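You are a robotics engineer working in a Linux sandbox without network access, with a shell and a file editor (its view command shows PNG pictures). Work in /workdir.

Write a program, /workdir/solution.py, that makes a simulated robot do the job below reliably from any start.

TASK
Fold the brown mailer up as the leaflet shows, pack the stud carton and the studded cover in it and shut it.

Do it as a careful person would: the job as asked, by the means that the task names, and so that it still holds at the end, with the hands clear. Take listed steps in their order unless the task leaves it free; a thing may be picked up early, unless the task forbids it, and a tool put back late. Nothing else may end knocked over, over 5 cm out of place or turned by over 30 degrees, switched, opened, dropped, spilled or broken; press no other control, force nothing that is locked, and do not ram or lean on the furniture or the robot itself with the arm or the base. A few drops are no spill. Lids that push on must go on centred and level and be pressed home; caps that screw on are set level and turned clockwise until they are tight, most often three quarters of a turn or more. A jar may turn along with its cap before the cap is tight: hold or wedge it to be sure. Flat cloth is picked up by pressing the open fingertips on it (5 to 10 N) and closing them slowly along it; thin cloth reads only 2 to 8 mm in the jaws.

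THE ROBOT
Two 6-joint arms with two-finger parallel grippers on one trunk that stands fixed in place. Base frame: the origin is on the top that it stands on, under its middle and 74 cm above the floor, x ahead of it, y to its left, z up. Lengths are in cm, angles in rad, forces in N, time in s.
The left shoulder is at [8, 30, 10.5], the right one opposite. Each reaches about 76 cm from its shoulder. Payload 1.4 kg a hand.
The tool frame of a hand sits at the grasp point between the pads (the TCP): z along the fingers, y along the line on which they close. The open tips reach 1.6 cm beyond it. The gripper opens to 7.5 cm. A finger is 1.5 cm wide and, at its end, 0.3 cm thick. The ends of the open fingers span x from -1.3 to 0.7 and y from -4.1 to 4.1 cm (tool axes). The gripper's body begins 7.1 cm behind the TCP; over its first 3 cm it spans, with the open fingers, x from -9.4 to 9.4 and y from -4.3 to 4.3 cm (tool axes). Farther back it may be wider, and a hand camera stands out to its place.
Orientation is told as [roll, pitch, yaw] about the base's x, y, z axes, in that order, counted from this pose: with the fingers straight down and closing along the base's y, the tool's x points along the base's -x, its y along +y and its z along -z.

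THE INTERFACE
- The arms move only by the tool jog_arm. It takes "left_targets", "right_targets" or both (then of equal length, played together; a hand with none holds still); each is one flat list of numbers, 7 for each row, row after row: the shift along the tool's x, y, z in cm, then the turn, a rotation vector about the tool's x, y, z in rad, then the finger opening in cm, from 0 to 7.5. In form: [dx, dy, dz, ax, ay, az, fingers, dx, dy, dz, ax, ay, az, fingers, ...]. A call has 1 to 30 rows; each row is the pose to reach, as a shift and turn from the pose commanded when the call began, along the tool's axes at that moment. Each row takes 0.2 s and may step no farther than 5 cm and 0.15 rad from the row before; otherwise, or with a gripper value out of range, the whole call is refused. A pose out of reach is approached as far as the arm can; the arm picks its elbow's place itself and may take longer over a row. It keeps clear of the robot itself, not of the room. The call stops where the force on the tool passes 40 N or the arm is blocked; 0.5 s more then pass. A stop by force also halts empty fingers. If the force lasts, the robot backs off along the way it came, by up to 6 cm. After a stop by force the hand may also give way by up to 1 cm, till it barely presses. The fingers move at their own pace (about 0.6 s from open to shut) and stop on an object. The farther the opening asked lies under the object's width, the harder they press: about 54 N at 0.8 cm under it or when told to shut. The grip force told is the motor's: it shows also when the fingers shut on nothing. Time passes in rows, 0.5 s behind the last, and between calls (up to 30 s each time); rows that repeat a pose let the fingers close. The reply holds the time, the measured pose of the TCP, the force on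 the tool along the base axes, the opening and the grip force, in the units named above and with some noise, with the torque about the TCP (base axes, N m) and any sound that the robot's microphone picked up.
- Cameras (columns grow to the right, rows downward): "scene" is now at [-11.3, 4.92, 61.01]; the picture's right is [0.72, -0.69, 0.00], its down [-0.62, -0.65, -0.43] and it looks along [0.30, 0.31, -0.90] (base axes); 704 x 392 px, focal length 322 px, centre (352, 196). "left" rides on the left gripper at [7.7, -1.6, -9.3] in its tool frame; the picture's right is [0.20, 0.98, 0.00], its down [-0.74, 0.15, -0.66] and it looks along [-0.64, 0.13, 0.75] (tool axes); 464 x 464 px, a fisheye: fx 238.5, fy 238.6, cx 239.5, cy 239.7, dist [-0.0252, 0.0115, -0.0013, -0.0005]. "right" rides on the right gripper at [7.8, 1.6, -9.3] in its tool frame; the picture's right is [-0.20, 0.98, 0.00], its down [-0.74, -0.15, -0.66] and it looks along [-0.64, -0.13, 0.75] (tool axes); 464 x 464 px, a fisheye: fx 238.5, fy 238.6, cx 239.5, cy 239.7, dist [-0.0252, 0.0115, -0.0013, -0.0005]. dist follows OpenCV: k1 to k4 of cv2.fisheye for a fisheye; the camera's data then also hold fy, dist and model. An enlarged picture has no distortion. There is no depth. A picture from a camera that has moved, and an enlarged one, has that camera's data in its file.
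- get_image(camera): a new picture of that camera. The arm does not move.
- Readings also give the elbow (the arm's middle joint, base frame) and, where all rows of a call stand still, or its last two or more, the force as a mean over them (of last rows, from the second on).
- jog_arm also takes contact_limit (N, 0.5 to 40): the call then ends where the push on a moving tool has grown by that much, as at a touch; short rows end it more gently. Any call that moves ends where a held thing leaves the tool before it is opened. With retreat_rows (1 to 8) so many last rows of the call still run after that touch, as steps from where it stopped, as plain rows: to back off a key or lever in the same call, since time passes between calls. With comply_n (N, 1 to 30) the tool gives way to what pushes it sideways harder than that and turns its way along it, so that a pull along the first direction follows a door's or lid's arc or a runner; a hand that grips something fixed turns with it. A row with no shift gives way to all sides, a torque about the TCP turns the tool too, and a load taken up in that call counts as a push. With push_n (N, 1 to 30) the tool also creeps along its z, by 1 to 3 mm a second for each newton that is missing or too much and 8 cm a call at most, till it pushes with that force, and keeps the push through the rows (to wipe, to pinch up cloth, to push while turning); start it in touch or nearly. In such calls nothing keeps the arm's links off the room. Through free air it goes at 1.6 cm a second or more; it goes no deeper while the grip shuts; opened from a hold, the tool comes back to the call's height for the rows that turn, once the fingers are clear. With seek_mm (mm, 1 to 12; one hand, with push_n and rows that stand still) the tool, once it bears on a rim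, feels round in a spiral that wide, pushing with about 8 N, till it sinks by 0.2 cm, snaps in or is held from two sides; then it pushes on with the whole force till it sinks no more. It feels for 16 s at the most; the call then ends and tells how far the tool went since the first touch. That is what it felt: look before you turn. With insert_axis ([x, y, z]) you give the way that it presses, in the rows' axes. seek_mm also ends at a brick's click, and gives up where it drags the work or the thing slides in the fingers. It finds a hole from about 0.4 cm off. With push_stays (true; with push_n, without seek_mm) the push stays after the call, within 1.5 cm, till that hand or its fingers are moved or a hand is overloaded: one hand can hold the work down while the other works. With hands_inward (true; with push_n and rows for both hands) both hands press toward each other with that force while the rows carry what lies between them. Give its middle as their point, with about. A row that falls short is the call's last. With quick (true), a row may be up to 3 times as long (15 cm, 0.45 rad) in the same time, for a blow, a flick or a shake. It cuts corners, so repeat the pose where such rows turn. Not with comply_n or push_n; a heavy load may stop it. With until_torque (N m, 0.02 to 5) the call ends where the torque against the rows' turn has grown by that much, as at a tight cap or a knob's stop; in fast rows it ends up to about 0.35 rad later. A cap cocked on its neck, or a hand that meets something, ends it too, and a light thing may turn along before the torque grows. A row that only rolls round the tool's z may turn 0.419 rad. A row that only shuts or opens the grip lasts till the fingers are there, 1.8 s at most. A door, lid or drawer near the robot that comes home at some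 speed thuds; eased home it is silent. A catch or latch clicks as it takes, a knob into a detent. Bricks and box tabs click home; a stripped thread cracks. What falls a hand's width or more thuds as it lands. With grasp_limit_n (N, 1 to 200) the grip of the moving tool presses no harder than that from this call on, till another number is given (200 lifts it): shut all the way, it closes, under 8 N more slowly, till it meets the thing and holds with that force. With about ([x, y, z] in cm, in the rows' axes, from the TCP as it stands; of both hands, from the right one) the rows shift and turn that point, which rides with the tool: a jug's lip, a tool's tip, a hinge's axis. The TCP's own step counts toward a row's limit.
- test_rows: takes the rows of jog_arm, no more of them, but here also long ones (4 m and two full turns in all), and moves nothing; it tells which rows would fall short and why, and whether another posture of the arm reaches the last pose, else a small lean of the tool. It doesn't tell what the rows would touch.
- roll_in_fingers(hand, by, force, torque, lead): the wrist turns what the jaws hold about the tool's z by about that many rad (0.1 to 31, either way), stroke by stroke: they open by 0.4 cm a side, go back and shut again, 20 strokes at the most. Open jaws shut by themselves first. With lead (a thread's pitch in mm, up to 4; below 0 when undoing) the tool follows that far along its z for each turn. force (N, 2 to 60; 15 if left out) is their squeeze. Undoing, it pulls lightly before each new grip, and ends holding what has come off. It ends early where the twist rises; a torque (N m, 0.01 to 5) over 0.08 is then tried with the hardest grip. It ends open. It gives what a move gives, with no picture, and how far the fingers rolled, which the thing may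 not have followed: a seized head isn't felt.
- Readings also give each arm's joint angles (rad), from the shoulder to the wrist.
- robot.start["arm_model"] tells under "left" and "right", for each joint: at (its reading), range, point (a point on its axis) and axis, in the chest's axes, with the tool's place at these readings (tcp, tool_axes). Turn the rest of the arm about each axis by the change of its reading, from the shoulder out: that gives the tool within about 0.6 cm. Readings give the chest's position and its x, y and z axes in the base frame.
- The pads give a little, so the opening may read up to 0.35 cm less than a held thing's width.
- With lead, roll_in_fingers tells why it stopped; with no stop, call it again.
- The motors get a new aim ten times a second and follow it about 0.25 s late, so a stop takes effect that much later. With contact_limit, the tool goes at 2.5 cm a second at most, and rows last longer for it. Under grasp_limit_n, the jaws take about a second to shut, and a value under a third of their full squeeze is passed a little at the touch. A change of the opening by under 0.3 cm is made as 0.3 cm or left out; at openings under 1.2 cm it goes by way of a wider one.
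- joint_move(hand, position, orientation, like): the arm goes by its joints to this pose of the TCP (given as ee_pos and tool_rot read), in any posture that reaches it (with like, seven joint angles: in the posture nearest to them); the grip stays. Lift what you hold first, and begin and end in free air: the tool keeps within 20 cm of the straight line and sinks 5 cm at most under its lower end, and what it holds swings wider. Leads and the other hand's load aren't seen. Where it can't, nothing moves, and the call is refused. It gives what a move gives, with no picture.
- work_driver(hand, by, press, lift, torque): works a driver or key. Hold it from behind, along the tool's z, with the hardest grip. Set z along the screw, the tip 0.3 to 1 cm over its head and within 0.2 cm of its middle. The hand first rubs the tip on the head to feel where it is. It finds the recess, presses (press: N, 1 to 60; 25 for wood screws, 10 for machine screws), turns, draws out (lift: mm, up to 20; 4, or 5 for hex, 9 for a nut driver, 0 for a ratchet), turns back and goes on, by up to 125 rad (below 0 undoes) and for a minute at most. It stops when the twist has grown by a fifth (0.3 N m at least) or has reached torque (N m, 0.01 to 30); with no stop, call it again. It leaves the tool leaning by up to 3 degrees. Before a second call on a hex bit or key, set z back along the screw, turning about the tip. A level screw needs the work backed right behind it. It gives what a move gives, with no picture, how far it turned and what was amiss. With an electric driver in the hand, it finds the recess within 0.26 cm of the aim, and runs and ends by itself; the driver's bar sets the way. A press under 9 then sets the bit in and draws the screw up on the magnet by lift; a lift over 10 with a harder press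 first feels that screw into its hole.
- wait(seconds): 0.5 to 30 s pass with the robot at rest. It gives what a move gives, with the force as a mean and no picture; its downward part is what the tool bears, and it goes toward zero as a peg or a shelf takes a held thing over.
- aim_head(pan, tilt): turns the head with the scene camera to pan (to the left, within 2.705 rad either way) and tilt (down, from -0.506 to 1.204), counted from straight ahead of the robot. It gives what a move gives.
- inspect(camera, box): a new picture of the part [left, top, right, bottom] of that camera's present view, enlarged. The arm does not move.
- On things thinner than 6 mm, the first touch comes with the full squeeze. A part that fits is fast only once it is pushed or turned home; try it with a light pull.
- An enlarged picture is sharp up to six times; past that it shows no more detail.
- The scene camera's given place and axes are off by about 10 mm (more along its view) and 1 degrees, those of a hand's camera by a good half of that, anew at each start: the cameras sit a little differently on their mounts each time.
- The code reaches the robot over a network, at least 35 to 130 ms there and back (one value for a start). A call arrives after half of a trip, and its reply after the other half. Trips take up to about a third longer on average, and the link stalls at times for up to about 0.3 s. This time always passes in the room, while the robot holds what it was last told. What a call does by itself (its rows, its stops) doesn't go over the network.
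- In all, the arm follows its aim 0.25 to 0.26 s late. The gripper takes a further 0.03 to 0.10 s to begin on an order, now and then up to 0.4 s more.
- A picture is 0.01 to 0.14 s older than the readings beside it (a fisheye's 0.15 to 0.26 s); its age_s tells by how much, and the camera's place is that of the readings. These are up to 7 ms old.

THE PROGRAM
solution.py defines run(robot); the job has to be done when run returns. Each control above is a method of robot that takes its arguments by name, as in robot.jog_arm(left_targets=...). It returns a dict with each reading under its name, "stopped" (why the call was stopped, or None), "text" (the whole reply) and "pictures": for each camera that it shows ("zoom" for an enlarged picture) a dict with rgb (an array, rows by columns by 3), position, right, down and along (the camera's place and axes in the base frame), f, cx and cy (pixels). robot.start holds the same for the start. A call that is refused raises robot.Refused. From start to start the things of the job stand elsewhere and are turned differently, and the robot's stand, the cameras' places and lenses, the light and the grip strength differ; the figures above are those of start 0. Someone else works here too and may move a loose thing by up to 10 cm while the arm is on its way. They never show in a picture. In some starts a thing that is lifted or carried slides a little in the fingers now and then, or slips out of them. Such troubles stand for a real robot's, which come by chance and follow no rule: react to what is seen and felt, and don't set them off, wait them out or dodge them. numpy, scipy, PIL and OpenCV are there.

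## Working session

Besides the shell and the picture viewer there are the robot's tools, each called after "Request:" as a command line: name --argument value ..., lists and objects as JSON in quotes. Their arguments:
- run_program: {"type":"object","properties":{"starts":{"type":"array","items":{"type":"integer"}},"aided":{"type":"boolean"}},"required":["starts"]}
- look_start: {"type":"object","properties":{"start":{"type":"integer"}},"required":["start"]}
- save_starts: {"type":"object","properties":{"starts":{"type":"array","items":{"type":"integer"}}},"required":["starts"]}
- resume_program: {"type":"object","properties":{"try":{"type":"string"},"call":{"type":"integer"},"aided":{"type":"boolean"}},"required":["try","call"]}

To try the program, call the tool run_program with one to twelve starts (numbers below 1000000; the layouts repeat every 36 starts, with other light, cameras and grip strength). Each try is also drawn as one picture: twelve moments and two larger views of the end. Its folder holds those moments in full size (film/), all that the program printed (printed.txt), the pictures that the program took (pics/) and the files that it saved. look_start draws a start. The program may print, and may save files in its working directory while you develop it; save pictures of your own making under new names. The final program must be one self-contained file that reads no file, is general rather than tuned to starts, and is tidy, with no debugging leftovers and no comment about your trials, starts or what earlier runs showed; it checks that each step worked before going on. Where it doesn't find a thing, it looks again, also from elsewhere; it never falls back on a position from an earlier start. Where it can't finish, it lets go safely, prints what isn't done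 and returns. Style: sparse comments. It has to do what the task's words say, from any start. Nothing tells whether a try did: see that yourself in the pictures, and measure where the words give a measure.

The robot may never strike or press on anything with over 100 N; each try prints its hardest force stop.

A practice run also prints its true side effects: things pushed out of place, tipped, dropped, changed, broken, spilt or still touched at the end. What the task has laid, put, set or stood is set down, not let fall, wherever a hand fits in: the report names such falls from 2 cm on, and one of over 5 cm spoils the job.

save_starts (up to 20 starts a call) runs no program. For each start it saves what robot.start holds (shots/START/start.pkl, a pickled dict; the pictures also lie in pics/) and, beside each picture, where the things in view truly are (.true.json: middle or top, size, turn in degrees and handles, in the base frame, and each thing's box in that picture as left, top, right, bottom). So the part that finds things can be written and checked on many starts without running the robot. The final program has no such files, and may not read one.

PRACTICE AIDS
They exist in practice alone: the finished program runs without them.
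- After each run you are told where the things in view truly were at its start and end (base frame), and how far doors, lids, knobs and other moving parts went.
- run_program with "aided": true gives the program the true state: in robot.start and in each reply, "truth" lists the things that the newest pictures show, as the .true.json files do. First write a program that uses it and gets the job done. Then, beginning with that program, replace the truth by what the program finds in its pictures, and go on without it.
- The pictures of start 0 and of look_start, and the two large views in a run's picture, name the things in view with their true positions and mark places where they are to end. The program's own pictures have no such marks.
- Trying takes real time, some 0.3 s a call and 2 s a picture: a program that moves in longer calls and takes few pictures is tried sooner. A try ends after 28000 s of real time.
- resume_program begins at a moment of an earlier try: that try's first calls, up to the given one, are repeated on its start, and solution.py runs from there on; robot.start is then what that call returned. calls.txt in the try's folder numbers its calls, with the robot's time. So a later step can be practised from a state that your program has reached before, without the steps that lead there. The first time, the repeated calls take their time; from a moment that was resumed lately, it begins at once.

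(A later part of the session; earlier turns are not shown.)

View /workdir/viz/a.png

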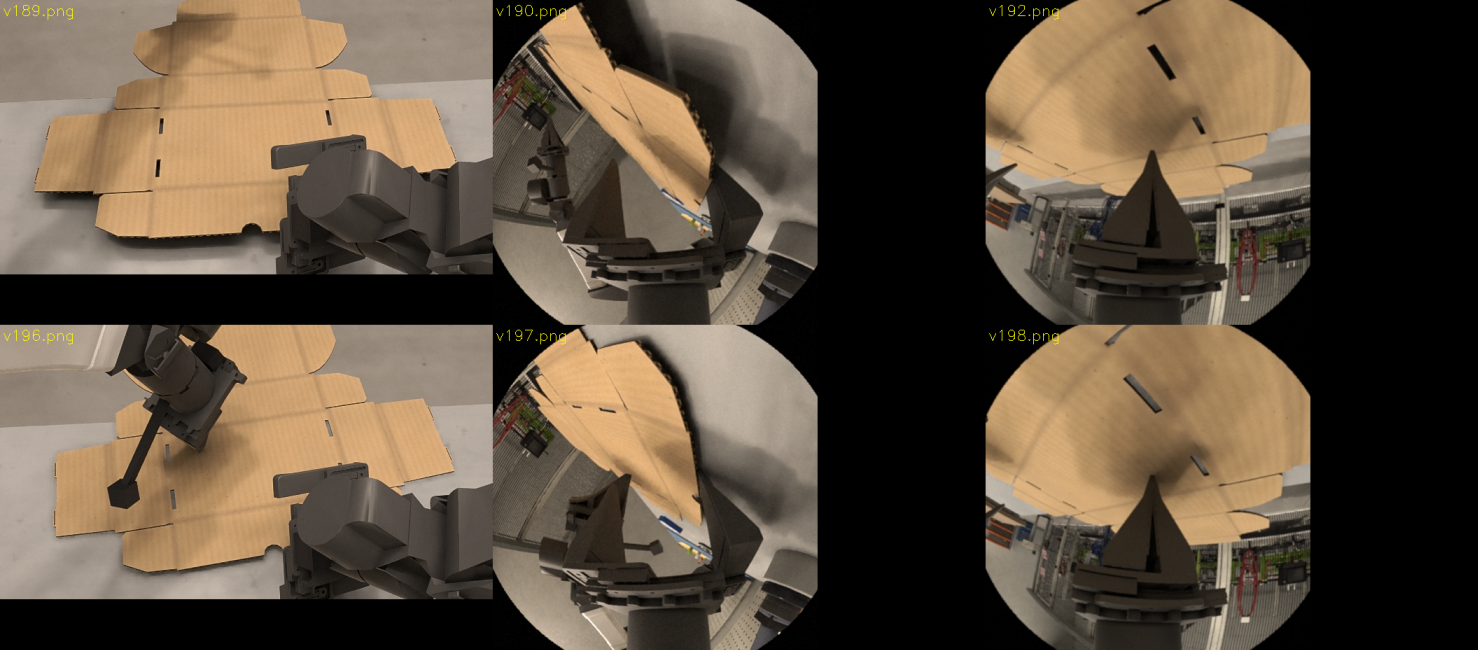

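```bash
cd /workdir; wc -l src/*.py; cat src/10_core.py
```

```text
  349 src/10_core.py
   65 src/15_box.py
  135 src/20_vision.py
   38 src/25_fit.py
   44 src/30_things.py
  243 src/40_job.py
  170 src/45_pack.py
   84 src/48_hold.py
  155 src/50_fold.py
   74 src/60_lid.py
   87 src/70_run.py
 1444 total
"""Folds the roll-end mailer, packs the carton and the cover in it and shuts it."""
import re
import traceback
from contextlib import suppress

import cv2
import numpy as np
from scipy.optimize import least_squares
from scipy.spatial.distance import cdist
from scipy.spatial.transform import Rotation

UP = np.array([0.0, 0.0, 1.0])
DOWN = np.diag([-1.0, 1.0, -1.0])
TIP = np.array([0.15, 0.0, 1.6])  # fingertips in the tool frame; all poses below are of this point
JOINTS = [0, 1, 3, 4, 5, 6]
FRICTION_LAG = np.radians([0.25, 0.45, 0.6, 0.3, 0.45, 0.4])
OPEN = 7.5
TRUNK_RADIUS = 4.8
FOOT_BALLS = np.array([(0, 0, 0, 4.0), (-3, 0, 0, 3.5), *((6, y, 1, 4) for y in (-37, -30, -23, 23, 30, 37))])
TOUCH = 0.4  # cm a row while meeting something hard
FINGER_BALLS = [(-0.25, 0.15, -0.5, 0.5), (-0.8, 0.3, -1.7, 0.9), (-0.5, 0.6, -3.5, 1.0), (-2.5, 0.6, -3.5, 1.0),
                (-4.3, 0.8, -5.2, 1.2), (-0.9, 1.0, -5.2, 1.4), (-1, 1.6, -7.2, 1.8), (-4, 1.6, -7.2, 1.7),
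                (-7, 1.4, -7.5, 1.5), (-9.3, 1.4, -7.8, 1.4)]
HAND_BALLS = np.array([*((x, y, -9.5, 1.7) for x in (-1, -4.6, -8.3) for y in (-2.9, 0, 2.9)), (-8.5, 0, -11.5, 1.8),
                       (-4.6, 0, -12, 3.1), (-4.6, 0, -15, 3.1), (0, -0.6, -13.8, 1), (2.5, -0.9, -13.5, 1),
                       (5, -1.3, -13.1, 1), (8.2, -1.7, -12.4, 2.1)])


class Failed(Exception):
    pass


class Lost(Failed):
    """What the hand should hold is not in it."""


def turn(vector):
    return Rotation.from_rotvec(vector).as_matrix()


def turn_of(matrix):
    return Rotation.from_matrix(matrix).as_rotvec()


def rx(deg):
    return turn([np.radians(deg), 0, 0])


def ry(deg):
    return turn([0, np.radians(deg), 0])


def rz(deg):
    return turn([0, 0, np.radians(deg)])


def sin(deg):
    return np.sin(np.radians(deg))


def cos(deg):
    return np.cos(np.radians(deg))


def bearing(v):
    return np.degrees(np.arctan2(v[1], v[0]))


def wrap(deg, period=360):
    return (deg + period / 2) % period - period / 2


def norm(v):
    return np.linalg.norm(v, axis=-1)


def unit(v):
    v = np.asarray(v, float)
    return v / (norm(v)[..., None] + 1e-12)


def vec(*values):
    return np.array(values, float)


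def between(key, table):
    """Interpolates a table of rows of numbers."""
    return [np.interp(key, list(table), column) for column in zip(*table.values())]


class Arm:
    """Kinematics of one arm. `fit` holds joint offsets, base error and camera mount error."""

    PRIOR = np.r_[0.01, 0.01, 0.015, [0.035] * 3, 0.7, 0.7, 0.3, [0.012] * 3, [0.5] * 3, [0.008] * 3]

    def __init__(self, name, start):
        model, chest = start["arm_model"][name], np.array(start["chest position"])
        self.name = name
        self.side = 1 if name == "left" else -1
        self.zero = np.array(model["at"])[JOINTS]
        self.limits = np.array(model["range"])[JOINTS].T + [[0.02], [-0.02]]
        self.easy = np.clip(self.limits, [-1.3, -0.6, 0.8, -1.3, 0.5, -2], [1.3, 1.3, 2.8, 1.5, 2.6, 2])
        self.points = np.array(model["point"])[JOINTS] + chest
        self.axes = unit(np.array(model["axis"])[JOINTS])
        self.R0 = turn(turn_of(np.array(model["tool_axes"]).T))
        self.p0 = np.array(model["tcp"]) + chest + self.R0 @ TIP
        self.base = self.points[0] * [1, 1, 0]
        self.fit = np.zeros(18)
        self.opening = OPEN
        self.sync(start)

    def angles(self, reply):
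        return np.array(reply[self.name + "_joint angles"])[JOINTS]

    def reading(self, reply):
        R = Rotation.from_euler("xyz", reply[self.name + "_tool_rot"]).as_matrix() @ DOWN
        return np.array(reply[self.name + "_ee_pos"]) + R @ TIP, R

    def sync(self, reply):
        self.q = self.angles(reply)
        self.lead = np.zeros(6)
        self.commanded = self.reading(reply)

    def chain(self, q):
        R, t, points, axes = np.eye(3), np.zeros(3), [], []
        for point, axis, step in zip(self.points, self.axes, turn(self.axes * (q - self.zero)[:, None])):
            points.append(R @ point + t)
            axes.append(R @ axis)
            R = R @ step
            t = points[-1] - R @ point
        return R @ self.p0 + t, R @ self.R0, np.array(points), np.array(axes)

    def pose(self, q=None):
        p, R, _, _ = self.chain((self.q if q is None else q) + self.fit[:6])
        lean = turn(self.fit[9:12])
        return lean @ (p - self.base) + self.base + self.fit[6:9], lean @ R

    def balls(self, q=None, opening=None):
        """The arm's shape as spheres: rows of x, y, z and radius."""
        p, R, (_, shoulder, elbow, wrist, _, roll), axes = self.chain((self.q if q is None else q) + self.fit[:6])
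        knee = elbow + 0.06 * (wrist - elbow) + 0.22 * np.cross(wrist - elbow, axes[2])
        hub = roll + 3.7 * self.side * axes[5]
        half = (self.opening if opening is None else opening) / 2
        fingers = [(x, side * (y + half), z, r) for x, y, z, r in FINGER_BALLS for side in (1, -1)]
        hand = np.vstack([fingers, HAND_BALLS * [1, self.side, 1, 1]])
        hand[:, :3] = p + hand[:, :3] @ R.T
        links = [(shoulder, elbow, 3.8, 7), (elbow - 1.5 * axes[2], knee - axes[2], 4.2, 2),
                 (elbow + 1.5 * axes[2], knee + axes[2], 4.2, 2), (knee, wrist, 3.9, 8), (wrist, hub, 3.9, 3),
                 (hub, hub + 8 * self.side * axes[4], 3.7, 4)]
        balls = np.vstack([hand] + [np.linspace([*a, r], [*b, r], count) for a, b, r, count in links])
        return balls + [*self.fit[6:9], 0]

    def solve(self, p, R, q=None):
        """Joint readings at which the fingertips truly have this pose, and the miss in cm."""
        lean = turn(self.fit[9:12]).T
        p, R = lean @ (p - self.base - self.fit[6:9]) + self.base, lean @ R
        if q is None:
            q = vec(-self.side * np.radians(bearing(p - self.base)), 0.4, 1.5, 1.0, 1.57, 0)
        for _ in range(40):
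            at, At, points, axes = self.chain(q + self.fit[:6])
            miss = np.r_[p - at, 20 * turn_of(R @ At.T)]
            if norm(miss) < 0.01:
                break
            J = np.vstack([np.cross(axes, at - points).T, 20 * axes.T])
            step = J.T @ np.linalg.solve(J @ J.T + np.eye(6), miss)
            q = np.clip(q + step * min(1, 0.5 / np.abs(step).max()), *self.limits)
        return q, norm(miss)

    def line(self, q, goal, count):
        """Joint rows along the straight line from q to the goal pose."""
        p, R = self.pose(q)
        swing, rows = turn_of(R.T @ goal[1]), []
        for f in np.arange(1, count + 1) / count:
            q, miss = self.solve(p + f * (goal[0] - p), R @ turn(f * swing), q)
            if miss > 1.5:
                raise Failed(f"the {self.name} arm cannot reach {np.round(goal[0], 1)}")
            rows.append(q)
        return rows

    def targets(self, rows):
        """jog_arm numbers for these rows; each joint is led by what friction makes it lag."""
        p0, R0 = self.commanded
        numbers = []
        for q, opening in rows:
            self.lead = np.clip(self.lead + 2 * (q - self.q), -FRICTION_LAG, FRICTION_LAG)
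            self.q, self.opening = q, float(np.clip(opening, 0, OPEN))
            self.commanded = p, R = self.chain(q + self.lead)[:2]
            numbers += [*(R0.T @ (p - R @ TIP - p0) + TIP), *turn_of(R0.T @ R), self.opening]
        return [round(float(x), 5) for x in numbers]


class Rig:
    """Both arms and the cameras, in one calibrated frame."""

    HEAD_PRIOR = np.r_[1.5, 0.7, 0.7, [0.015] * 3]

    def __init__(self, robot):
        self.robot = robot
        self.last = robot.start
        self.left, self.right = self.arms = Arm("left", robot.start), Arm("right", robot.start)
        self.head_fit = np.zeros(6)
        self.gaze = self.overview = None
        self.clicks = 0

    def call(self, control, **arguments):
        reply = getattr(self.robot, control)(**arguments)
        self.last = {**self.last, **reply, "pictures": None}
        self.clicks += str(reply.get("heard")).count("click")
        return reply

    def other(self, arm):
        return self.right if arm is self.left else self.left

    def where(self, arm):
        return arm.pose(arm.angles(self.last))

    def gap(self, arm):
        return self.last[arm.name + "_opening"]

    def play(self, rows, hold=0, loaded=False, **options):
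        """Plays {arm: [(joints, opening), ...]}. Card that shifts in the jaws stops a call; the rest then follows."""
        total = max(len(r) for r in rows.values()) + hold
        rows = {arm: r + r[-1:] * (total - len(r)) for arm, r in rows.items()}
        while any(rows.values()):
            targets = {arm.name + "_targets": arm.targets(r[:30]) for arm, r in rows.items()}
            reply = self.call("jog_arm", **targets, **options)
            stopped = reply["stopped"] or "out of reach" * ("out of reach" in reply["text"])
            if not stopped:
                rows = {arm: r[30:] for arm, r in rows.items()}
                continue
            for arm in rows:
                arm.sync(self.last)
            row = re.search(r"row (\d+).*left the tool", stopped)
            if not row:
                raise Failed(f"a move ended early ({stopped})")
            if loaded:
                raise Lost
            for arm, r in rows.items():
                (q, opening), *rest = r[int(row[1]) - 1:]
                rows[arm] = [(x, opening) for x in self.joint_rows(arm, arm.q, q)] + rest

    def go(self, ways, step=1.5, hold=0, **options):
        """Moves {arm: [(place, axes, opening[, step]), ...]} on straight lines, the arms in step."""
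        rows = {arm: [(arm.q, arm.opening)] for arm in ways}
        for i in range(max(len(way) for way in ways.values())):
            goals = {arm: way[min(i, len(way) - 1)] for arm, way in ways.items()}
            count = 1
            for arm, goal in goals.items():
                p, R = arm.pose(rows[arm][-1][0])
                pace = (*goal, step)[3]
                count = max(count, norm(goal[0] - p) / pace, abs(goal[2] - rows[arm][-1][1]) / (2 * pace),
                            norm(turn_of(R.T @ goal[1])) / min(0.1, 0.1 * pace))
            count = int(np.ceil(count - 0.01))
            for arm, goal in goals.items():
                q, opening = rows[arm][-1]
                rows[arm] += zip(arm.line(q, goal, count), np.linspace(opening, goal[2], count + 1)[1:])
        self.play({arm: r[1:] for arm, r in rows.items()}, hold, **options)

    def trace(self, arm, way, most=3.0, **options):
        """Follows poses against a spring, leading each by what the soft arm fell short before."""
        lead = np.zeros(3)
        for p, *rest in way:
            self.go({arm: [(p + lead, *rest)]}, **options)
            lead = np.clip(lead + 0.8 * (p - self.where(arm)[0]), -most, most)

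    def room(self, balls, others):
        """How far these spheres stay from other spheres, the table, the trunk and the leaflet."""
        trunk = norm(balls[:, :2]) - TRUNK_RADIUS
        nearest = np.min([(cdist(balls[:, :3], others[:, :3]) - others[:, 3]).min(1),
                          balls[:, 2], trunk, balls[:, 0] + 4 + 0.3 * balls[:, 2]], 0)
        return (nearest - balls[:, 3]).min()

    def joint_rows(self, arm, a, b):
        poses = [arm.pose(q) for q in np.linspace(a, b, 7)]
        count = max(max(norm(p - P) / 3.5, norm(turn_of(r.T @ R)) / 0.11) for (p, r), (P, R) in zip(poses, poses[1:]))
        return list(np.linspace(a, b, int(6 * count) + 2)[1:])

    def route(self, arm, goal, opening):
        """Joint rows to the goal through free air, by way of other postures if need be."""
        others = np.vstack([self.other(arm).balls() + [0, 0, 0, 1], self.obstacles()])

        def room(q):
            return min(self.room(arm.balls(q, width), others) for width in {opening, arm.opening})

        ends = [(q, room(q) - 0.3) for q in (arm.q, goal)]

        def free(a, b):
            count = int(np.abs(b - a).max() / 0.05) + 2
            postures = np.linspace(a, b, count)[np.argsort(np.arange(count) * 0.618 % 1)[::-1]]
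            return all(room(q) > min(2, *(r + 3 * np.abs(q - end).max() for end, r in ends)) for q in postures)

        way, random = [arm.q, goal], np.random.default_rng(0)
        for spread in np.linspace(0.1, 0.9, 1500):
            if all(free(a, b) for a, b in zip(way, way[1:])):
                return [(q, opening) for a, b in zip(way, way[1:]) for q in self.joint_rows(arm, a, b)]
            shares = np.sort(random.uniform(0, 1, (1 + (spread > 0.25), 1)), 0)
            detour = random.normal(0, spread, 6) + random.normal(0, spread / 3, (len(shares), 6))
            way = [arm.q, *np.clip(arm.q + shares * (goal - arm.q) + detour, *arm.easy), goal]
        raise Failed(f"no free way was found for the {arm.name} arm")

    def swing(self, goals):
        """Moves {arm: (place, axes, opening)} through free air, one arm after the other."""
        for arm, (p, R, opening, *_) in goals.items():
            q, miss = arm.solve(p, R)
            if miss > 1.5:
                raise Failed(f"the {arm.name} arm cannot reach {np.round(p, 1)}")
            if np.abs(q - arm.q).max() > 0.01 or opening != arm.opening:
                self.play({arm: self.route(arm, q, opening)})

    def shifted(self, arm, by, opening=None):
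        p, R = arm.pose()
        return p + by, R, arm.opening if opening is None else opening

    def aim(self, point):
        """Turns the head to a point and returns its new view."""
        offset = point - vec(-10, 0, 61)
        tilt = np.arctan2(-offset[2], norm(offset[:2]))
        self.call("aim_head", pan=float(np.radians(bearing(offset))), tilt=float(min(tilt, 1.2)))
        self.gaze, self.overview = point, self.picture()
        return self.overview

    def picture(self, camera="scene", box=None):
        if box is None:
            data = self.call("get_image", camera=camera)["pictures"][camera]
        else:
            data = self.call("inspect", camera=camera, box=[int(b) for b in box])["pictures"]["zoom"]
        view = View(data, camera, self.last)
        view.p, view.R = self.camera_pose(view)
        return view

    def close_up(self, point, half):
        """An enlarged picture by the head camera of what lies within `half` cm of a point."""
        view = self.overview
        pixel, size = view.project(point), view.f[0] * half / ((point - view.p) @ view.R[:, 2])
        return self.picture(box=np.clip([pixel - size, pixel + size], 0, view.rgb.shape[1::-1]).ravel())

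    def camera_pose(self, view):
        p, R = view.told
        if view.camera == "scene":
            pan, tilt = np.degrees(view.reply["head pan, tilt"])
            head = rz(pan) @ ry(tilt)
            return p + head @ self.head_fit[:3], turn(head @ self.head_fit[3:]) @ R
        arm = getattr(self, view.camera)
        read_p, read_R = arm.reading(view.reply)
        true_p, true_R = arm.pose(arm.angles(view.reply))
        return (true_p + true_R @ (read_R.T @ (p - read_p) + arm.fit[12:15]),
                true_R @ turn(arm.fit[15:]) @ read_R.T @ R)
```

```bash
cd /workdir; cat src/15_box.py src/40_job.py
```

```text
THICK = 0.3


def blank_panels():
    """Name: parent, a point and the direction of its crease, and its outline on the flat blank.

    X runs from the floor's middle toward the lid, Y to the left. Paired panels are named (kind, side).
    """
    def both(*points):
        return [*points, *((x, -y) for x, y in points[::-1])]

    ear = [(12.05, 10.5), (11.8, 13.74), (10.46, 16.24), (6.88, 16.24), (6.48, 15.85), (6.48, 10.5)]
    panels = {
        "floor": (None, (0, 0), (0, 1), both((-6.15, 10.83), (6.15, 10.83))),
        "front": ("floor", (-6.15, 0), (0, 1), both((-12.28, 10.5), (-6.15, 10.5))),
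        "back": ("floor", (6.15, 0), (0, -1), both((6.15, 10.5), (12.24, 10.5))),
        "lid": ("back", (12.24, 0), (0, -1), both((12.24, 9.7), (24.26, 9.7))),
        "flap": ("lid", (24.26, 0), (0, -1), both((24.26, 9.22), (27.5, 9.22), (28.6, 8.93), (29.4, 8.12), (29.7, 7)))}
    for side in (1, -1):
        for kind, parent, y, outline in [
                ("front ear", "front", 10.5, [(-x, y) for x, y in ear]),
                ("back ear", "back", 10.5, ear),
                ("outer", "floor", 10.83, [(-6.24, 10.83), (-6.24, 16.94), (6.24, 16.94), (6.24, 10.83)]),
                ("top", ("outer", side), 16.94, [(-5.9, 16.94), (-5.9, 17.6), (5.9, 17.6), (5.9, 16.94)]),
                ("inner", ("top", side), 17.6, [(-5.88, 17.6), (-5.67, 23.5), (5.67, 23.5), (5.88, 17.6)]),
                ("wing", "lid", 9.7, [(12.6, 9.7), (12.75, 10.67), (13.35, 11.8), (14.25, 12.7), (15.9, 13.85),
                                      (17.65, 14.85), (21.8, 14.85), (23.62, 9.7)])]:
            panels[kind, side] = parent, (0, side * y), (side, 0), [(x, side * y) for x, y in outline]
    return panels


PANELS = blank_panels()


def placed(points, place):
    """Points of a thing's own frame in the base frame; place is x, y and yaw in degrees."""
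    return np.asarray(points, float) @ rz(place[2]).T + vec(place[0], place[1], 0)


def lifted(points, z=0.0):
    return np.c_[points, np.full(len(points), z)]


def panel_frames(place, folds):
    """For each panel the turn and shift that carry it from the flat blank to where it is."""
    frames = {None: (rz(place[2]), vec(place[0], place[1], 0))}
    turns = turn([np.radians(folds.get(name, 0)) * vec(*axis, 0) for name, (_, _, axis, _) in PANELS.items()])
    for (name, (parent, point, _, _)), step in zip(PANELS.items(), turns):
        (R, t), point = frames[parent], vec(*point, THICK / 2)
        frames[name] = R @ step, t + R @ (point - step @ point)
    return frames


def panel_points(outline, spacing=1.4):
    """Points that cover a convex outline."""
    outline = np.array(outline)
    rim = np.vstack([np.linspace(a, b, int(norm(b - a) / spacing) + 1, endpoint=False)
                     for a, b in zip(outline, np.roll(outline, -1, 0))])
    return lifted(np.vstack([rim + share * (rim.mean(0) - rim) for share in (0, 0.35, 0.7)]), THICK / 2)


PANEL_POINTS = {name: panel_points(panel[3]) for name, panel in PANELS.items()}


WORK_PLACE = vec(25.5, -2.5)
LID_PLACE = vec(28, -6, 6)
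WORK_WIDTH = 25  # the box is folded to the right of this y
LEANS = (-30, -15, 0, 15, 27, 38)
PACKING_LEAN = 36  # keeps the hand off the upright lid


def upright(heading, lean=0.0, toward=0.0):
    """Fingers down with the camera looking along `heading`, the wrist leaning `lean` degrees `toward` a bearing."""
    return turn(np.radians(lean) * vec(-sin(toward), cos(toward), 0)) @ rz(heading) @ DOWN


def over(place, lean, z, opening=OPEN, step=1.5):
    """The pose that grips a thing lying at this place across its width, raised by z."""
    return vec(*place[:2], z), upright(place[2], lean, place[2] + 180), opening, step


def hand_hull(p, R):
    corners = [(x, y * side, z) for x, y, z in [(0, 4.1, 0), (-4.8, 4.3, -4.2), (-9.5, 4.3, -6.8), (9.3, 3.6, -9.9)]
               for side in (1, -1)]
    return p + np.array(corners) @ R.T


def apart(a, b):
    """How far two places of the box differ, in cm at its ends."""
    return max(norm((a - b)[:2]), abs(wrap(a[2] - b[2])) / 4)


FRONT_GRIP = vec(-6.15, 6.5, 3.4), upright(-90, 25, 90)
SIDE_GRIP = vec(-2.1, 10.5, 4.1), upright(0, 47, 180)


class Job(Rig):
    def __init__(self, robot):
        super().__init__(robot)
        self.places = []     # where the flat blank has lain
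        self.sightings = []  # (view, index into places, camera pose on the blank)
        self.box = None
        self.folds = {}      # crease angles by panel
        self.grips = {}      # where each hand holds the box
        self.things = {}     # places of what is to be packed
        self.unfinished = "laying the flat mailer ready"
        self.table = None    # x of its far edge, y of its left edge

    def obstacles(self):
        balls = [np.zeros((1, 4))] + [lifted(placed([(-2, 0, 0), (2, 0, 0)], at), 3.3) for at in self.things.values()]
        if self.box is not None:
            frames = panel_frames(self.box, self.folds)
            balls += [lifted(points @ frames[name][0].T + frames[name][1], 0.2) for name, points in PANEL_POINTS.items()]
        return np.vstack(balls)

    def rest_pose(self, arm):
        return vec(26, 46 * arm.side, 13), upright(20 * arm.side), OPEN

    def note_blank(self, view):
        sighting = sight_blank(view, self.places[-1])
        if sighting:
            self.sightings.append((view, len(self.places) - 1, sighting))
        return sighting is not None

    def calibrate(self):
        """Fits the arms, the cameras and the blank's places to all sightings of the flat blank."""
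        prior = np.r_[Arm.PRIOR, Arm.PRIOR, self.HEAD_PRIOR]

        def misses(x):
            self.left.fit, self.right.fit, self.head_fit = np.split(x[:42] * prior, [18, 36])
            self.places = list(x[42:].reshape(-1, 3).copy())
            out = [x[:42]]
            for view, index, (p, R, weight) in self.sightings:
                place = self.places[index]
                at, At = self.camera_pose(view)
                back = rz(-place[2])
                out.append(weight @ np.r_[back @ (at - vec(*place[:2], 0)) - p, turn_of(back @ At @ R.T)])
            return np.concatenate(out)

        guess = np.r_[np.r_[self.left.fit, self.right.fit, self.head_fit] / prior, np.ravel(self.places)]
        self.res = misses(least_squares(misses, guess, loss="soft_l1", f_scale=2, ftol=1e-3, max_nfev=12).x)
        self.box = self.places[-1]

    def locate_blank(self):
        """Finds the flat blank with the head camera, near its last place first."""
        spots = [vec(20, 25, 0), vec(20, -25, 0), vec(30, 0, 0), vec(15, 55, 0), vec(15, -55, 0)]
        if self.box is not None:
            spots.insert(0, placed((6, 0, 0), self.box))
        views = []
        for spot in spots:
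            views.append(self.aim(spot))
            score, place = find_blank(views)
            self.log("blank", score, place)
            if score > 0.8:
                self.places.append(place)
                if sum(self.note_blank(view) for view in views):
                    return self.calibrate()
                self.places.pop()
        raise Failed("the flat mailer was not found")

    def rest(self, *arms):
        self.swing({arm: self.rest_pose(arm) for arm in arms or self.arms})

    def survey(self, arm, count):
        """Looks at the flat blank with a hand camera from varied postures."""
        random, middle = np.random.default_rng(len(self.sightings)), placed((4, 0, 0), self.box)
        for _ in range(3000):
            p = middle + random.uniform([-12, -30, 7], [16, 30, 14])
            R = upright(bearing(middle - p) + random.uniform(-50, 50), random.uniform(0, 55), random.uniform(0, 360))
            eye, sight = p + R @ [7.5, 0, -11], R @ [-0.64, 0, 0.77]
            if unit(middle - eye) @ sight < cos(30) or not 15 < norm(p - arm.base) < 42:
                continue
            q, miss = arm.solve(p, R)
            if miss > 0.05 or not 0.5 < np.abs(q - arm.q).max() < 1.8:
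                continue
            swept = np.vstack([hand_hull(*arm.pose(x)) for x in np.linspace(arm.q, q, 8)])
            if swept[:, 2].min() < 4.5 or swept[:, 0].min() < 9 or norm((swept - arm.base)[:, :2]).min() < 10:
                continue
            self.swing({arm: (p, R, OPEN)})
            self.call("wait", seconds=0.5)
            self.note_blank(self.picture(arm.name))
            count -= 1
            if not count:
                break
        self.rest(arm)

    def look(self, *guesses):
        """Follows the box with the head camera. Each guess holds creases as they may be now, the likeliest first."""
        def fit(guess, spin):
            folds = {**self.folds, **guess}
            loose = {name: 6 for name in ("front", "back", "lid", "flap") if name in folds} | dict.fromkeys(guess, 40)
            misfit, *state = fit_box(view, clear, self.box + spin * UP, folds, loose)
            return misfit * (1.5 if spin else 1) + 0.003 * guesses.index(guess), *state

        middle = placed((4, 0, 2), self.box)
        if norm(middle - self.gaze) > 12:
            self.aim(middle)
        view = self.close_up(middle, 34)
        clear = view.clear_of(np.vstack([self.left.balls(), self.right.balls(), FOOT_BALLS]))
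        self.seen = view, clear
        fits, guesses = [], guesses or [{}]
        for spin in (0, 40, -40, 80, -80):
            fits += [fit(guess, spin) for guess in guesses]
            misfit, place, folds = min(fits, key=lambda result: result[0])
            if misfit < 0.1:
                break
        self.box, self.folds = vec(*place[:2], wrap(place[2])), folds
        for arm in self.grips:
            self.note_grip(arm)
        return misfit

    def note_grip(self, arm, press=0.0):
        (p, R), mirror = arm.pose(), np.diag([1.0, arm.side, 1.0])
        back = mirror @ rz(-self.box[2])
        self.grips[arm] = back @ (p - vec(*self.box[:2], press)), back @ R @ mirror

    def unmoved(self):
        """Looks whether the box still lies where it was."""
        before = self.box, self.folds
        self.look()
        if apart(self.box, before[0]) > 1.1:
            return False
        self.box, self.folds = before
        return True

    def measure(self, count):
        """Calibrates both arms on the flat blank."""
        for _ in range(3):
            self.locate_blank()
            kept = len(self.sightings)
            for arm in self.arms:
                self.survey(arm, count)
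            if self.unmoved():
                return self.calibrate()
            del self.sightings[kept:]
        raise Failed("the mailer does not stay in its place")

    def clearance(self, points):
        """How far each point lies beside all that is on the table."""
        balls = self.obstacles()
        return (cdist(np.array(points)[:, :2], balls[:, :2]) - balls[:, 3]).min(1)

    def feel_edge(self, axis, near, far, lanes):
        """Finds where the table ends along x or y, by light taps in the freest of the lanes."""
        def spot(value, lane):
            return vec(value, lane, 0) if axis == 0 else vec(lane, value, 0)

        lane = max(lanes, key=lambda lane: self.clearance([spot(v, lane) for v in np.linspace(near + 2, far, 9)]).min())
        arm = self.left if spot(near, lane)[1] > 0 else self.right

        def at(value, z, step=1.5):
            heading = bearing(spot(value, lane) - arm.base)
            return spot(value, lane) + z * UP, upright(heading, 25 * (axis == 0), heading + 180), 0, step

        self.swing({arm: at((near + far) / 2, 5)})
        while far - near > 1:
            value = (near + far) / 2
            if self.clearance([spot(value, lane)])[0] < 1:
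                near = value
                continue
            self.go({arm: [at(value, 4), at(value, 1.3), at(value, -1.2, TOUCH)]})
            self.rep(arm)
            near, far = (near, value) if self.where(arm)[0][2] < -0.7 else (value, far)
            self.go({arm: [at(value, 4)]})
        self.rest(arm)
        return near - 0.5

    def drag(self, touches, goal):
        """Slides the blank to a place, pressing lightly on it at {arm: point of the blank}."""
        def at(arm, place, by, step=1.5):
            p = placed(touches[arm], place)
            return p + by, upright(0.7 * bearing(p - arm.base)), 0, step

        self.swing({arm: at(arm, self.box, 5 * UP) for arm in touches})
        self.go({arm: [at(arm, self.box, 1.3 * UP), at(arm, self.box, -0.7 * UP, TOUCH)] for arm in touches})
        lead = {arm: (self.where(arm)[0][2] - 0.85) * UP for arm in touches}
        count = int(norm((goal - self.box) * [1, 1, 0.26]) / 4) + 2
        for place in [*np.linspace(self.box, goal, count)[1:], goal]:
            self.go({arm: [at(arm, place, lead[arm])] for arm in touches})
            for arm in touches:  # friction makes the soft arms trail
                short = placed(touches[arm], place) - self.where(arm)[0]
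                lead[arm] = np.clip(lead[arm] + 0.8 * short * [1, 1, 0], -4, 4)
            self.log('   ', place, self.tbox(), *lead.values(), *(self.last[a.name + '_ft_force'][2] for a in touches))
        self.go({arm: [at(arm, goal, 0.3 * lead[arm]), at(arm, goal, 5 * UP)] for arm in touches})
        self.box = 0.25 * self.box + 0.75 * goal
        self.rest(*touches)
        self.look()

    def square_blank(self, goal):
        """Brings the blank between the arms, lid away. Strokes overshoot by what the fingers bend."""
        spots = [vec(x, y, 0) * side for x, y in [(9.3, 12.3), (0, 14.5), (-9.3, 12.3)] for side in (1, -1)]
        for _ in range(16):
            x, y, yaw = self.box
            swing = wrap(-yaw - 100) + 100
            shift = goal - self.box[:2]
            if norm(shift) < 1.3 and abs(swing) < 5:
                return
            if norm(shift) > 5:
                shift[1] *= shift[0] < 4  # first out from the leaflet's foot
                self.drag({self.left if y > 0 else self.right: (4, 0, 0)}, self.box + [*(shift + unit(shift)), 0])
                continue
            swing = np.clip(1.1 * swing + np.clip(swing, -3, 3), -100, 100)
            spot = min(spots, key=lambda p: abs(wrap(bearing(p) + yaw + 0.2 * swing - 90)))
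            begin = wrap(bearing(spot) + yaw - 90)
            self.drag({arm: arm.side * spot for arm in self.arms},
                      self.box + [*(shift + 0.5 * unit(shift)), np.clip(swing, -72 - begin, 72 - begin)])
        raise Failed("the mailer could not be laid square")
```

```bash
cd /workdir; cat src/48_hold.py src/50_fold.py
```

```text
    def on(self, arm, point, axes, opening=0.0, step=1.5, finger=0):
        """A pose told for the left hand in the box's frame, mirrored for the right hand.

        With `finger` (1 or -1) the point is the tip of the finger on that side of the tool's y.
        """
        mirror, spin = np.diag([1.0, arm.side, 1.0]), rz(self.box[2])
        middle = vec(*point) - finger * opening / 2 * axes[:, 1]
        return placed(mirror @ middle, self.box), spin @ mirror @ axes @ mirror, opening, step

    def holding(self, arm, opening=0.0, by=(0, 0, 0), roll=0.0, step=1.0):
        """The pose of a hand that holds the box, shifted `by`; `roll` lifts the box's other end."""
        (point, axes), tilt, pivot = self.grips[arm], rx(-roll), vec(0, 10.8, 0)
        return self.on(arm, pivot + tilt @ (point + by - pivot), tilt @ axes, opening, step)

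    def check_grip(self, *arms):
        if not all(0.1 < self.gap(arm) < 1.5 for arm in arms):
            raise Lost("the card is not in the jaws")

    def approach(self, goals):
        """Swings up to the box and makes sure that it is still there."""
        self.swing(goals)
        self.check_grip(*self.grips)
        if not self.grips and not self.unmoved():
            raise Lost("the box was moved")

    def leave(self, arm, by):
        self.go({arm: [self.shifted(arm, rz(self.box[2]) @ (vec(*by) * [1, arm.side, 1]))]}, step=2.5)
        self.rest(arm)

    def wall_grip(self, arm):
        """The poses by which an arm takes its rolled side wall, or else the front wall."""
        point, axes = SIDE_GRIP if self.folds.get(("inner", arm.side), 0) > 75 else FRONT_GRIP
        above = point + (-0.8, -6 * axes[1, 2], 6)
        return self.on(arm, above, axes, 5), self.on(arm, point, axes, 5), self.on(arm, point, axes, 0, 0.4)

    def take(self, arm):
        above, *way = self.wall_grip(arm)
        self.approach({arm: above})
        self.go({arm: way}, hold=2)
        self.tip(arm, 0, "held")
        self.check_grip(arm)
        self.note_grip(arm, press=0.3)
        self.folds["front"] = 90

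    def let_go(self, arm):
        self.go({arm: [self.holding(arm, 4), self.holding(arm, 4, (-1, 1, 6.5), step=2)]})
        del self.grips[arm]
        self.rest(arm)

    def carry(self, arm, goal):
        for _ in range(3):
            way = []
            for self.box in np.linspace(self.box, goal, 4)[1:]:
                way.append(self.holding(arm))
            self.go({arm: way})
            self.check_grip(arm)
            self.look()
            if apart(self.box, goal) < 1.5:
                return
        raise Lost("the box does not follow the hand")

    def bring(self, arm, goal):
        """Carries the box to a place, where this arm alone keeps hold of it."""
        def reach(a):
            return min(self.margin(a, pose) for pose in self.wall_grip(a))

        other = self.other(arm)
        if other in self.grips:
            self.let_go(other)
            self.look()
        if arm not in self.grips:
            if reach(arm) < min(0, reach(other)):
                self.lay(other, vec(27, 0, 0), 0)
            self.take(arm)
        self.carry(arm, goal)

    def lay(self, arm, goal, within):
        """Leaves the box near a place, with both hands off it."""
        if apart(self.box, goal) > within:
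            self.bring(arm, goal)
        for holder in list(self.grips):
            self.let_go(holder)
        self.look()

    def clasp(self, arm, name, point, heading, folds, opening=0.0, step=1.0, flip=1):
        """The pose with the jaws on both faces of a panel, one pad against its outer face."""
        R, t = panel_frames((0, 0, 0), folds)[name]
        along = vec(cos(heading), sin(heading), 0)
        axes = R @ np.c_[flip * np.cross(UP, along), flip * UP, along]
        return self.on(arm, R @ vec(*point, THICK / 2) + t, axes, opening, step, -flip)

    def raise_front(self, hand):
        """Tips the blank over the table's edge to get hold of the front wall, and creases that wall."""
        def wall(angle, opening=0.0, shift=(0, 0, 0.3), step=1.0):
            p, *rest = self.clasp(hand, "front", (-9.3, 6.5), -30, {"front": angle}, opening, step)
            return p + rz(self.box[2]) @ shift, *rest

        def flap(z, step=2.5):
            return self.on(helper, (27, 1, z), upright(50, 45, 145), 0, step)

        def floor(z, step=2.5):
            return self.on(helper, (3, 6, z), upright(-40, 20, 130), 0, step)

        helper = self.other(hand)
        self.square_blank(vec(min(self.table[0] - 9.5, 33), -1))
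        self.mark("square")
        self.approach({helper: flap(4), hand: wall(66, OPEN, (-5.6, 0, 1))})
        self.go({hand: [wall(66, OPEN, (-5.6, 0, -2.2))], helper: [flap(1)]})
        self.go({helper: [flap(np.interp(self.table[0] - self.box[0], (9, 18), (-4, -2.8)), 0.3)]})
        self.show("tipped")
        self.go({hand: [wall(50, OPEN, (-1.2, 0, -1.7), 0.6)]})
        self.tip(hand, -1, "in")
        self.go({helper: [flap(0, 0.3), flap(5), floor(6), floor(3), floor(-0.7, TOUCH)]})
        self.tip(hand, -1, "on pad")
        self.go({hand: [wall(50, 4, (-0.3, 0, 0), 0.3), wall(50, step=0.3)]}, hold=3)
        self.tip(hand, 0, "gripped")
        self.check_grip(hand)
        self.leave(helper, (0, 0, 5))
        self.box = vec(26.5, -1, 0)
        self.go({hand: [wall(angle) for angle in np.linspace(60, 146, 9)]})
        self.call("wait", seconds=6)
        self.tip(hand, 0, "over")
        self.go({hand: [wall(125), wall(105), wall(90, shift=(0, 0, 0))]})
        self.check_grip(hand)
        self.note_grip(hand)

    def raise_back(self, hand):
        """Lifts one side of the blank to get hold of a back ear, and creases the back wall by that ear."""
        def wall(angle, bend, z, opening=0.0, out=0.0, step=1.0):
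            p, *rest = self.clasp(hand, ear, (9.3, 14.2), -114, {"back": angle, ear: bend}, opening, step, flip=-1)
            return p + rz(self.box[2]) @ vec(0.4 * out, out, z), *rest

        ear, holder = ("back ear", 1), self.other(hand)
        self.bring(holder, vec(27, -9.5, 8))
        self.approach({hand: wall(0, 42, 2, opening=6, out=7)})
        self.go({holder: [self.holding(holder, 0, 0.6 * UP, 9, 0.3)], hand: [wall(0, 38, -1.2, opening=6, out=7)]})
        self.tip(hand, 1, "lifted")
        self.go({hand: [wall(0, 38, -1.2, opening=6, step=0.6)]})
        self.tip(hand, 1, "forked")
        self.go({holder: [self.holding(holder, step=0.3)], hand: [wall(0, 38, 0, opening=4, step=0.3)]})
        self.go({hand: [wall(0, 38, 0.3, step=0.3)]}, hold=3)
        self.tip(hand, 0, "gripped")
        self.check_grip(hand, holder)
        self.go({hand: [wall(35, 30, 1.5)]})
        self.show("35")
        self.folds["back"] = 35
        self.let_go(holder)
        for key in [(65, 22, 2.3), (90, 0, 2.6), (115, -24, 1.6), (132, -24, 0.5), (148, -22, 0.3)]:
            self.go({hand: [wall(*key)]})
            self.tip(hand, 0, key)
            self.check_grip(hand)
        self.call("wait", seconds=6)
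        self.go({hand: [wall(130, -24, 0.3), wall(112, -24, 0.5), wall(98, -22, 0.8)]})
        self.go({hand: [self.shifted(hand, 0, 4)]})
        self.folds["back"] = 82
        self.leave(hand, (2, 4, 4))

    def fold_ears(self, hand):
        sweeps = {("back ear", 8.6): {-35: (45, 37, 84), 60: (48, 40, 82), 145: (53, 47, 100)},
                  ("front ear", -8.6): {-35: (-7, 35, 142), 60: (11, 38, 140), 145: (20, 38, 112)}}
        self.bring(self.other(hand), vec(27, -7, -8) if hand is self.left else vec(27, 0.5, 18))
        for (kind, x), postures in sweeps.items():
            def at(angle, up=0.0, step=1.0):
                R, t = panel_frames((0, 0, 0), {**self.folds, (kind, 1): angle})[kind, 1]
                return self.on(hand, R @ vec(x, 14.3, -0.5) + t + up * vec(0, 0.7, 1),
                               upright(*between(angle, postures)), 0, step)

            self.approach({hand: at(-35, 4)})
            self.go({hand: [at(angle) for angle in np.linspace(-35, 145, 10)]})
            self.call("wait", seconds=5)
            self.tip(hand, 0, kind)
            self.go({hand: [at(110), at(85), at(60, 1), at(60, 5, 2)]})
            self.check_grip(*self.grips)
            self.folds[kind, hand.side] = 76
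        self.rest(hand)

    def prop_back(self, arm):
        """Pushes the sagging back wall upright, so that its ears stay below the side walls' tops."""
        def at(x, y, z, step=1.5):
            return self.on(arm, (x, y, z), rz(-8) @ upright(0, 55, 90), 0, step)

        self.swing({arm: at(12, 16, 8)})
        self.go({arm: [at(12, 8.5, 8), at(8, 8.5, 8), at(6.5, 8.5, 8, 0.4)]})
        self.folds["back"] = 90
        self.tip(arm, 0, "propped")

    def roll_side(self, hand):
        """One finger stands the outer wall up, the other rolls the inner wall over, and both press it home."""
        def at(y, z, lean, opening=0.0, step=1.0):
            return self.on(hand, (-0.8, y, z), rx(-lean) @ ry(-np.interp(y, (11, 21), (36, 12))) @ DOWN, opening, step, 1)

        holder = self.other(hand)
        self.bring(holder, vec(27, -7 * hand.side, -8 * hand.side))
        self.approach({hand: at(26, 3.5, 48)})
        self.go({holder: [self.holding(holder, roll=11, step=0.3)]})
        self.show("rolled")
        self.go({hand: [at(24.5, 1.2, 48), at(21.5, 1.2, 48)]})
        self.go({hand: [at(20.5, 4.5, 48)], holder: [self.holding(holder, step=0.3)]})
        self.tip(hand, 1, "under")
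        self.check_grip(holder)
        self.clicks = 0
        self.trace(hand, [at(20.3, 5.2, 50, 4), at(17.8, 5.4, 52, 6), at(14.2, 5.4, 52, 6), at(11.3, 4.6, 52, 6)], 1)
        self.tip(hand, 1, "up")
        self.go({hand: [at(11, 4.5, 33, 5.7, 0.5)]})
        self.tip(hand, 1, "caged")
        self.let_go(holder)
        self.show("free")
        if hand is self.left:
            self.prop_back(holder)
        self.go({hand: [at(11.1, 4.5, 12, 5.6, 0.5), at(11.1, 3.5, 0, 4.7, 0.5)]})
        self.tip(hand, 1, "backed")
        self.go({hand: [at(11.1, 2.2, 0, 3.5, 0.3), at(11.1, 1.4, 0, 2.3, 0.3)]})
        self.tip(hand, 1, "low")
        self.go({hand: [at(10.5, 1.5, 0, 0, 0.2)]}, hold=2)
        self.tip(hand, 1, "squeezed")
        if self.gap(hand) < 0.6:
            raise Lost("the inner wall was not caught")
        self.grips[hand] = vec(-0.8, 10.5, 2.5), upright(0, 36, 180)
        self.seat_tabs(hand)
        if hand is self.left:
            self.leave(holder, (4, 5, 0))

    def seat_tabs(self, hand):
        """Slides the lightly shut jaws down the doubled wall until its tabs click into the floor."""
        for force in (6, 5, 7, 6, 5):
            if self.clicks:
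                break
            self.go({hand: [self.holding(hand, 1.3, step=0.2), self.holding(hand, 1.3, 1.5 * UP, step=0.5)]}, hold=1)
            self.go({hand: [self.holding(hand, 0, 1.5 * UP)]}, hold=6, grasp_limit_n=force)
            self.tip(hand, 0, f"light {self.last.get(hand.name + '_finger_force')}")
            self.go({hand: [self.holding(hand, 0, -2.5 * UP, step=0.2)]}, hold=2)
            self.tip(hand, 0, f"slid {self.clicks}")
        self.go({hand: [self.holding(hand, 2.5, -UP), self.holding(hand, 2.5)]}, grasp_limit_n=200)
        self.go({hand: [self.holding(hand, step=0.3)]}, hold=2)
        self.tip(hand, 0, f"held clicks {self.clicks}")
        if not self.clicks:
            raise Failed("the tabs did not click home")
        self.folds.update({(kind, hand.side): 90 for kind in ("outer", "top", "inner", "front ear", "back ear")})
```

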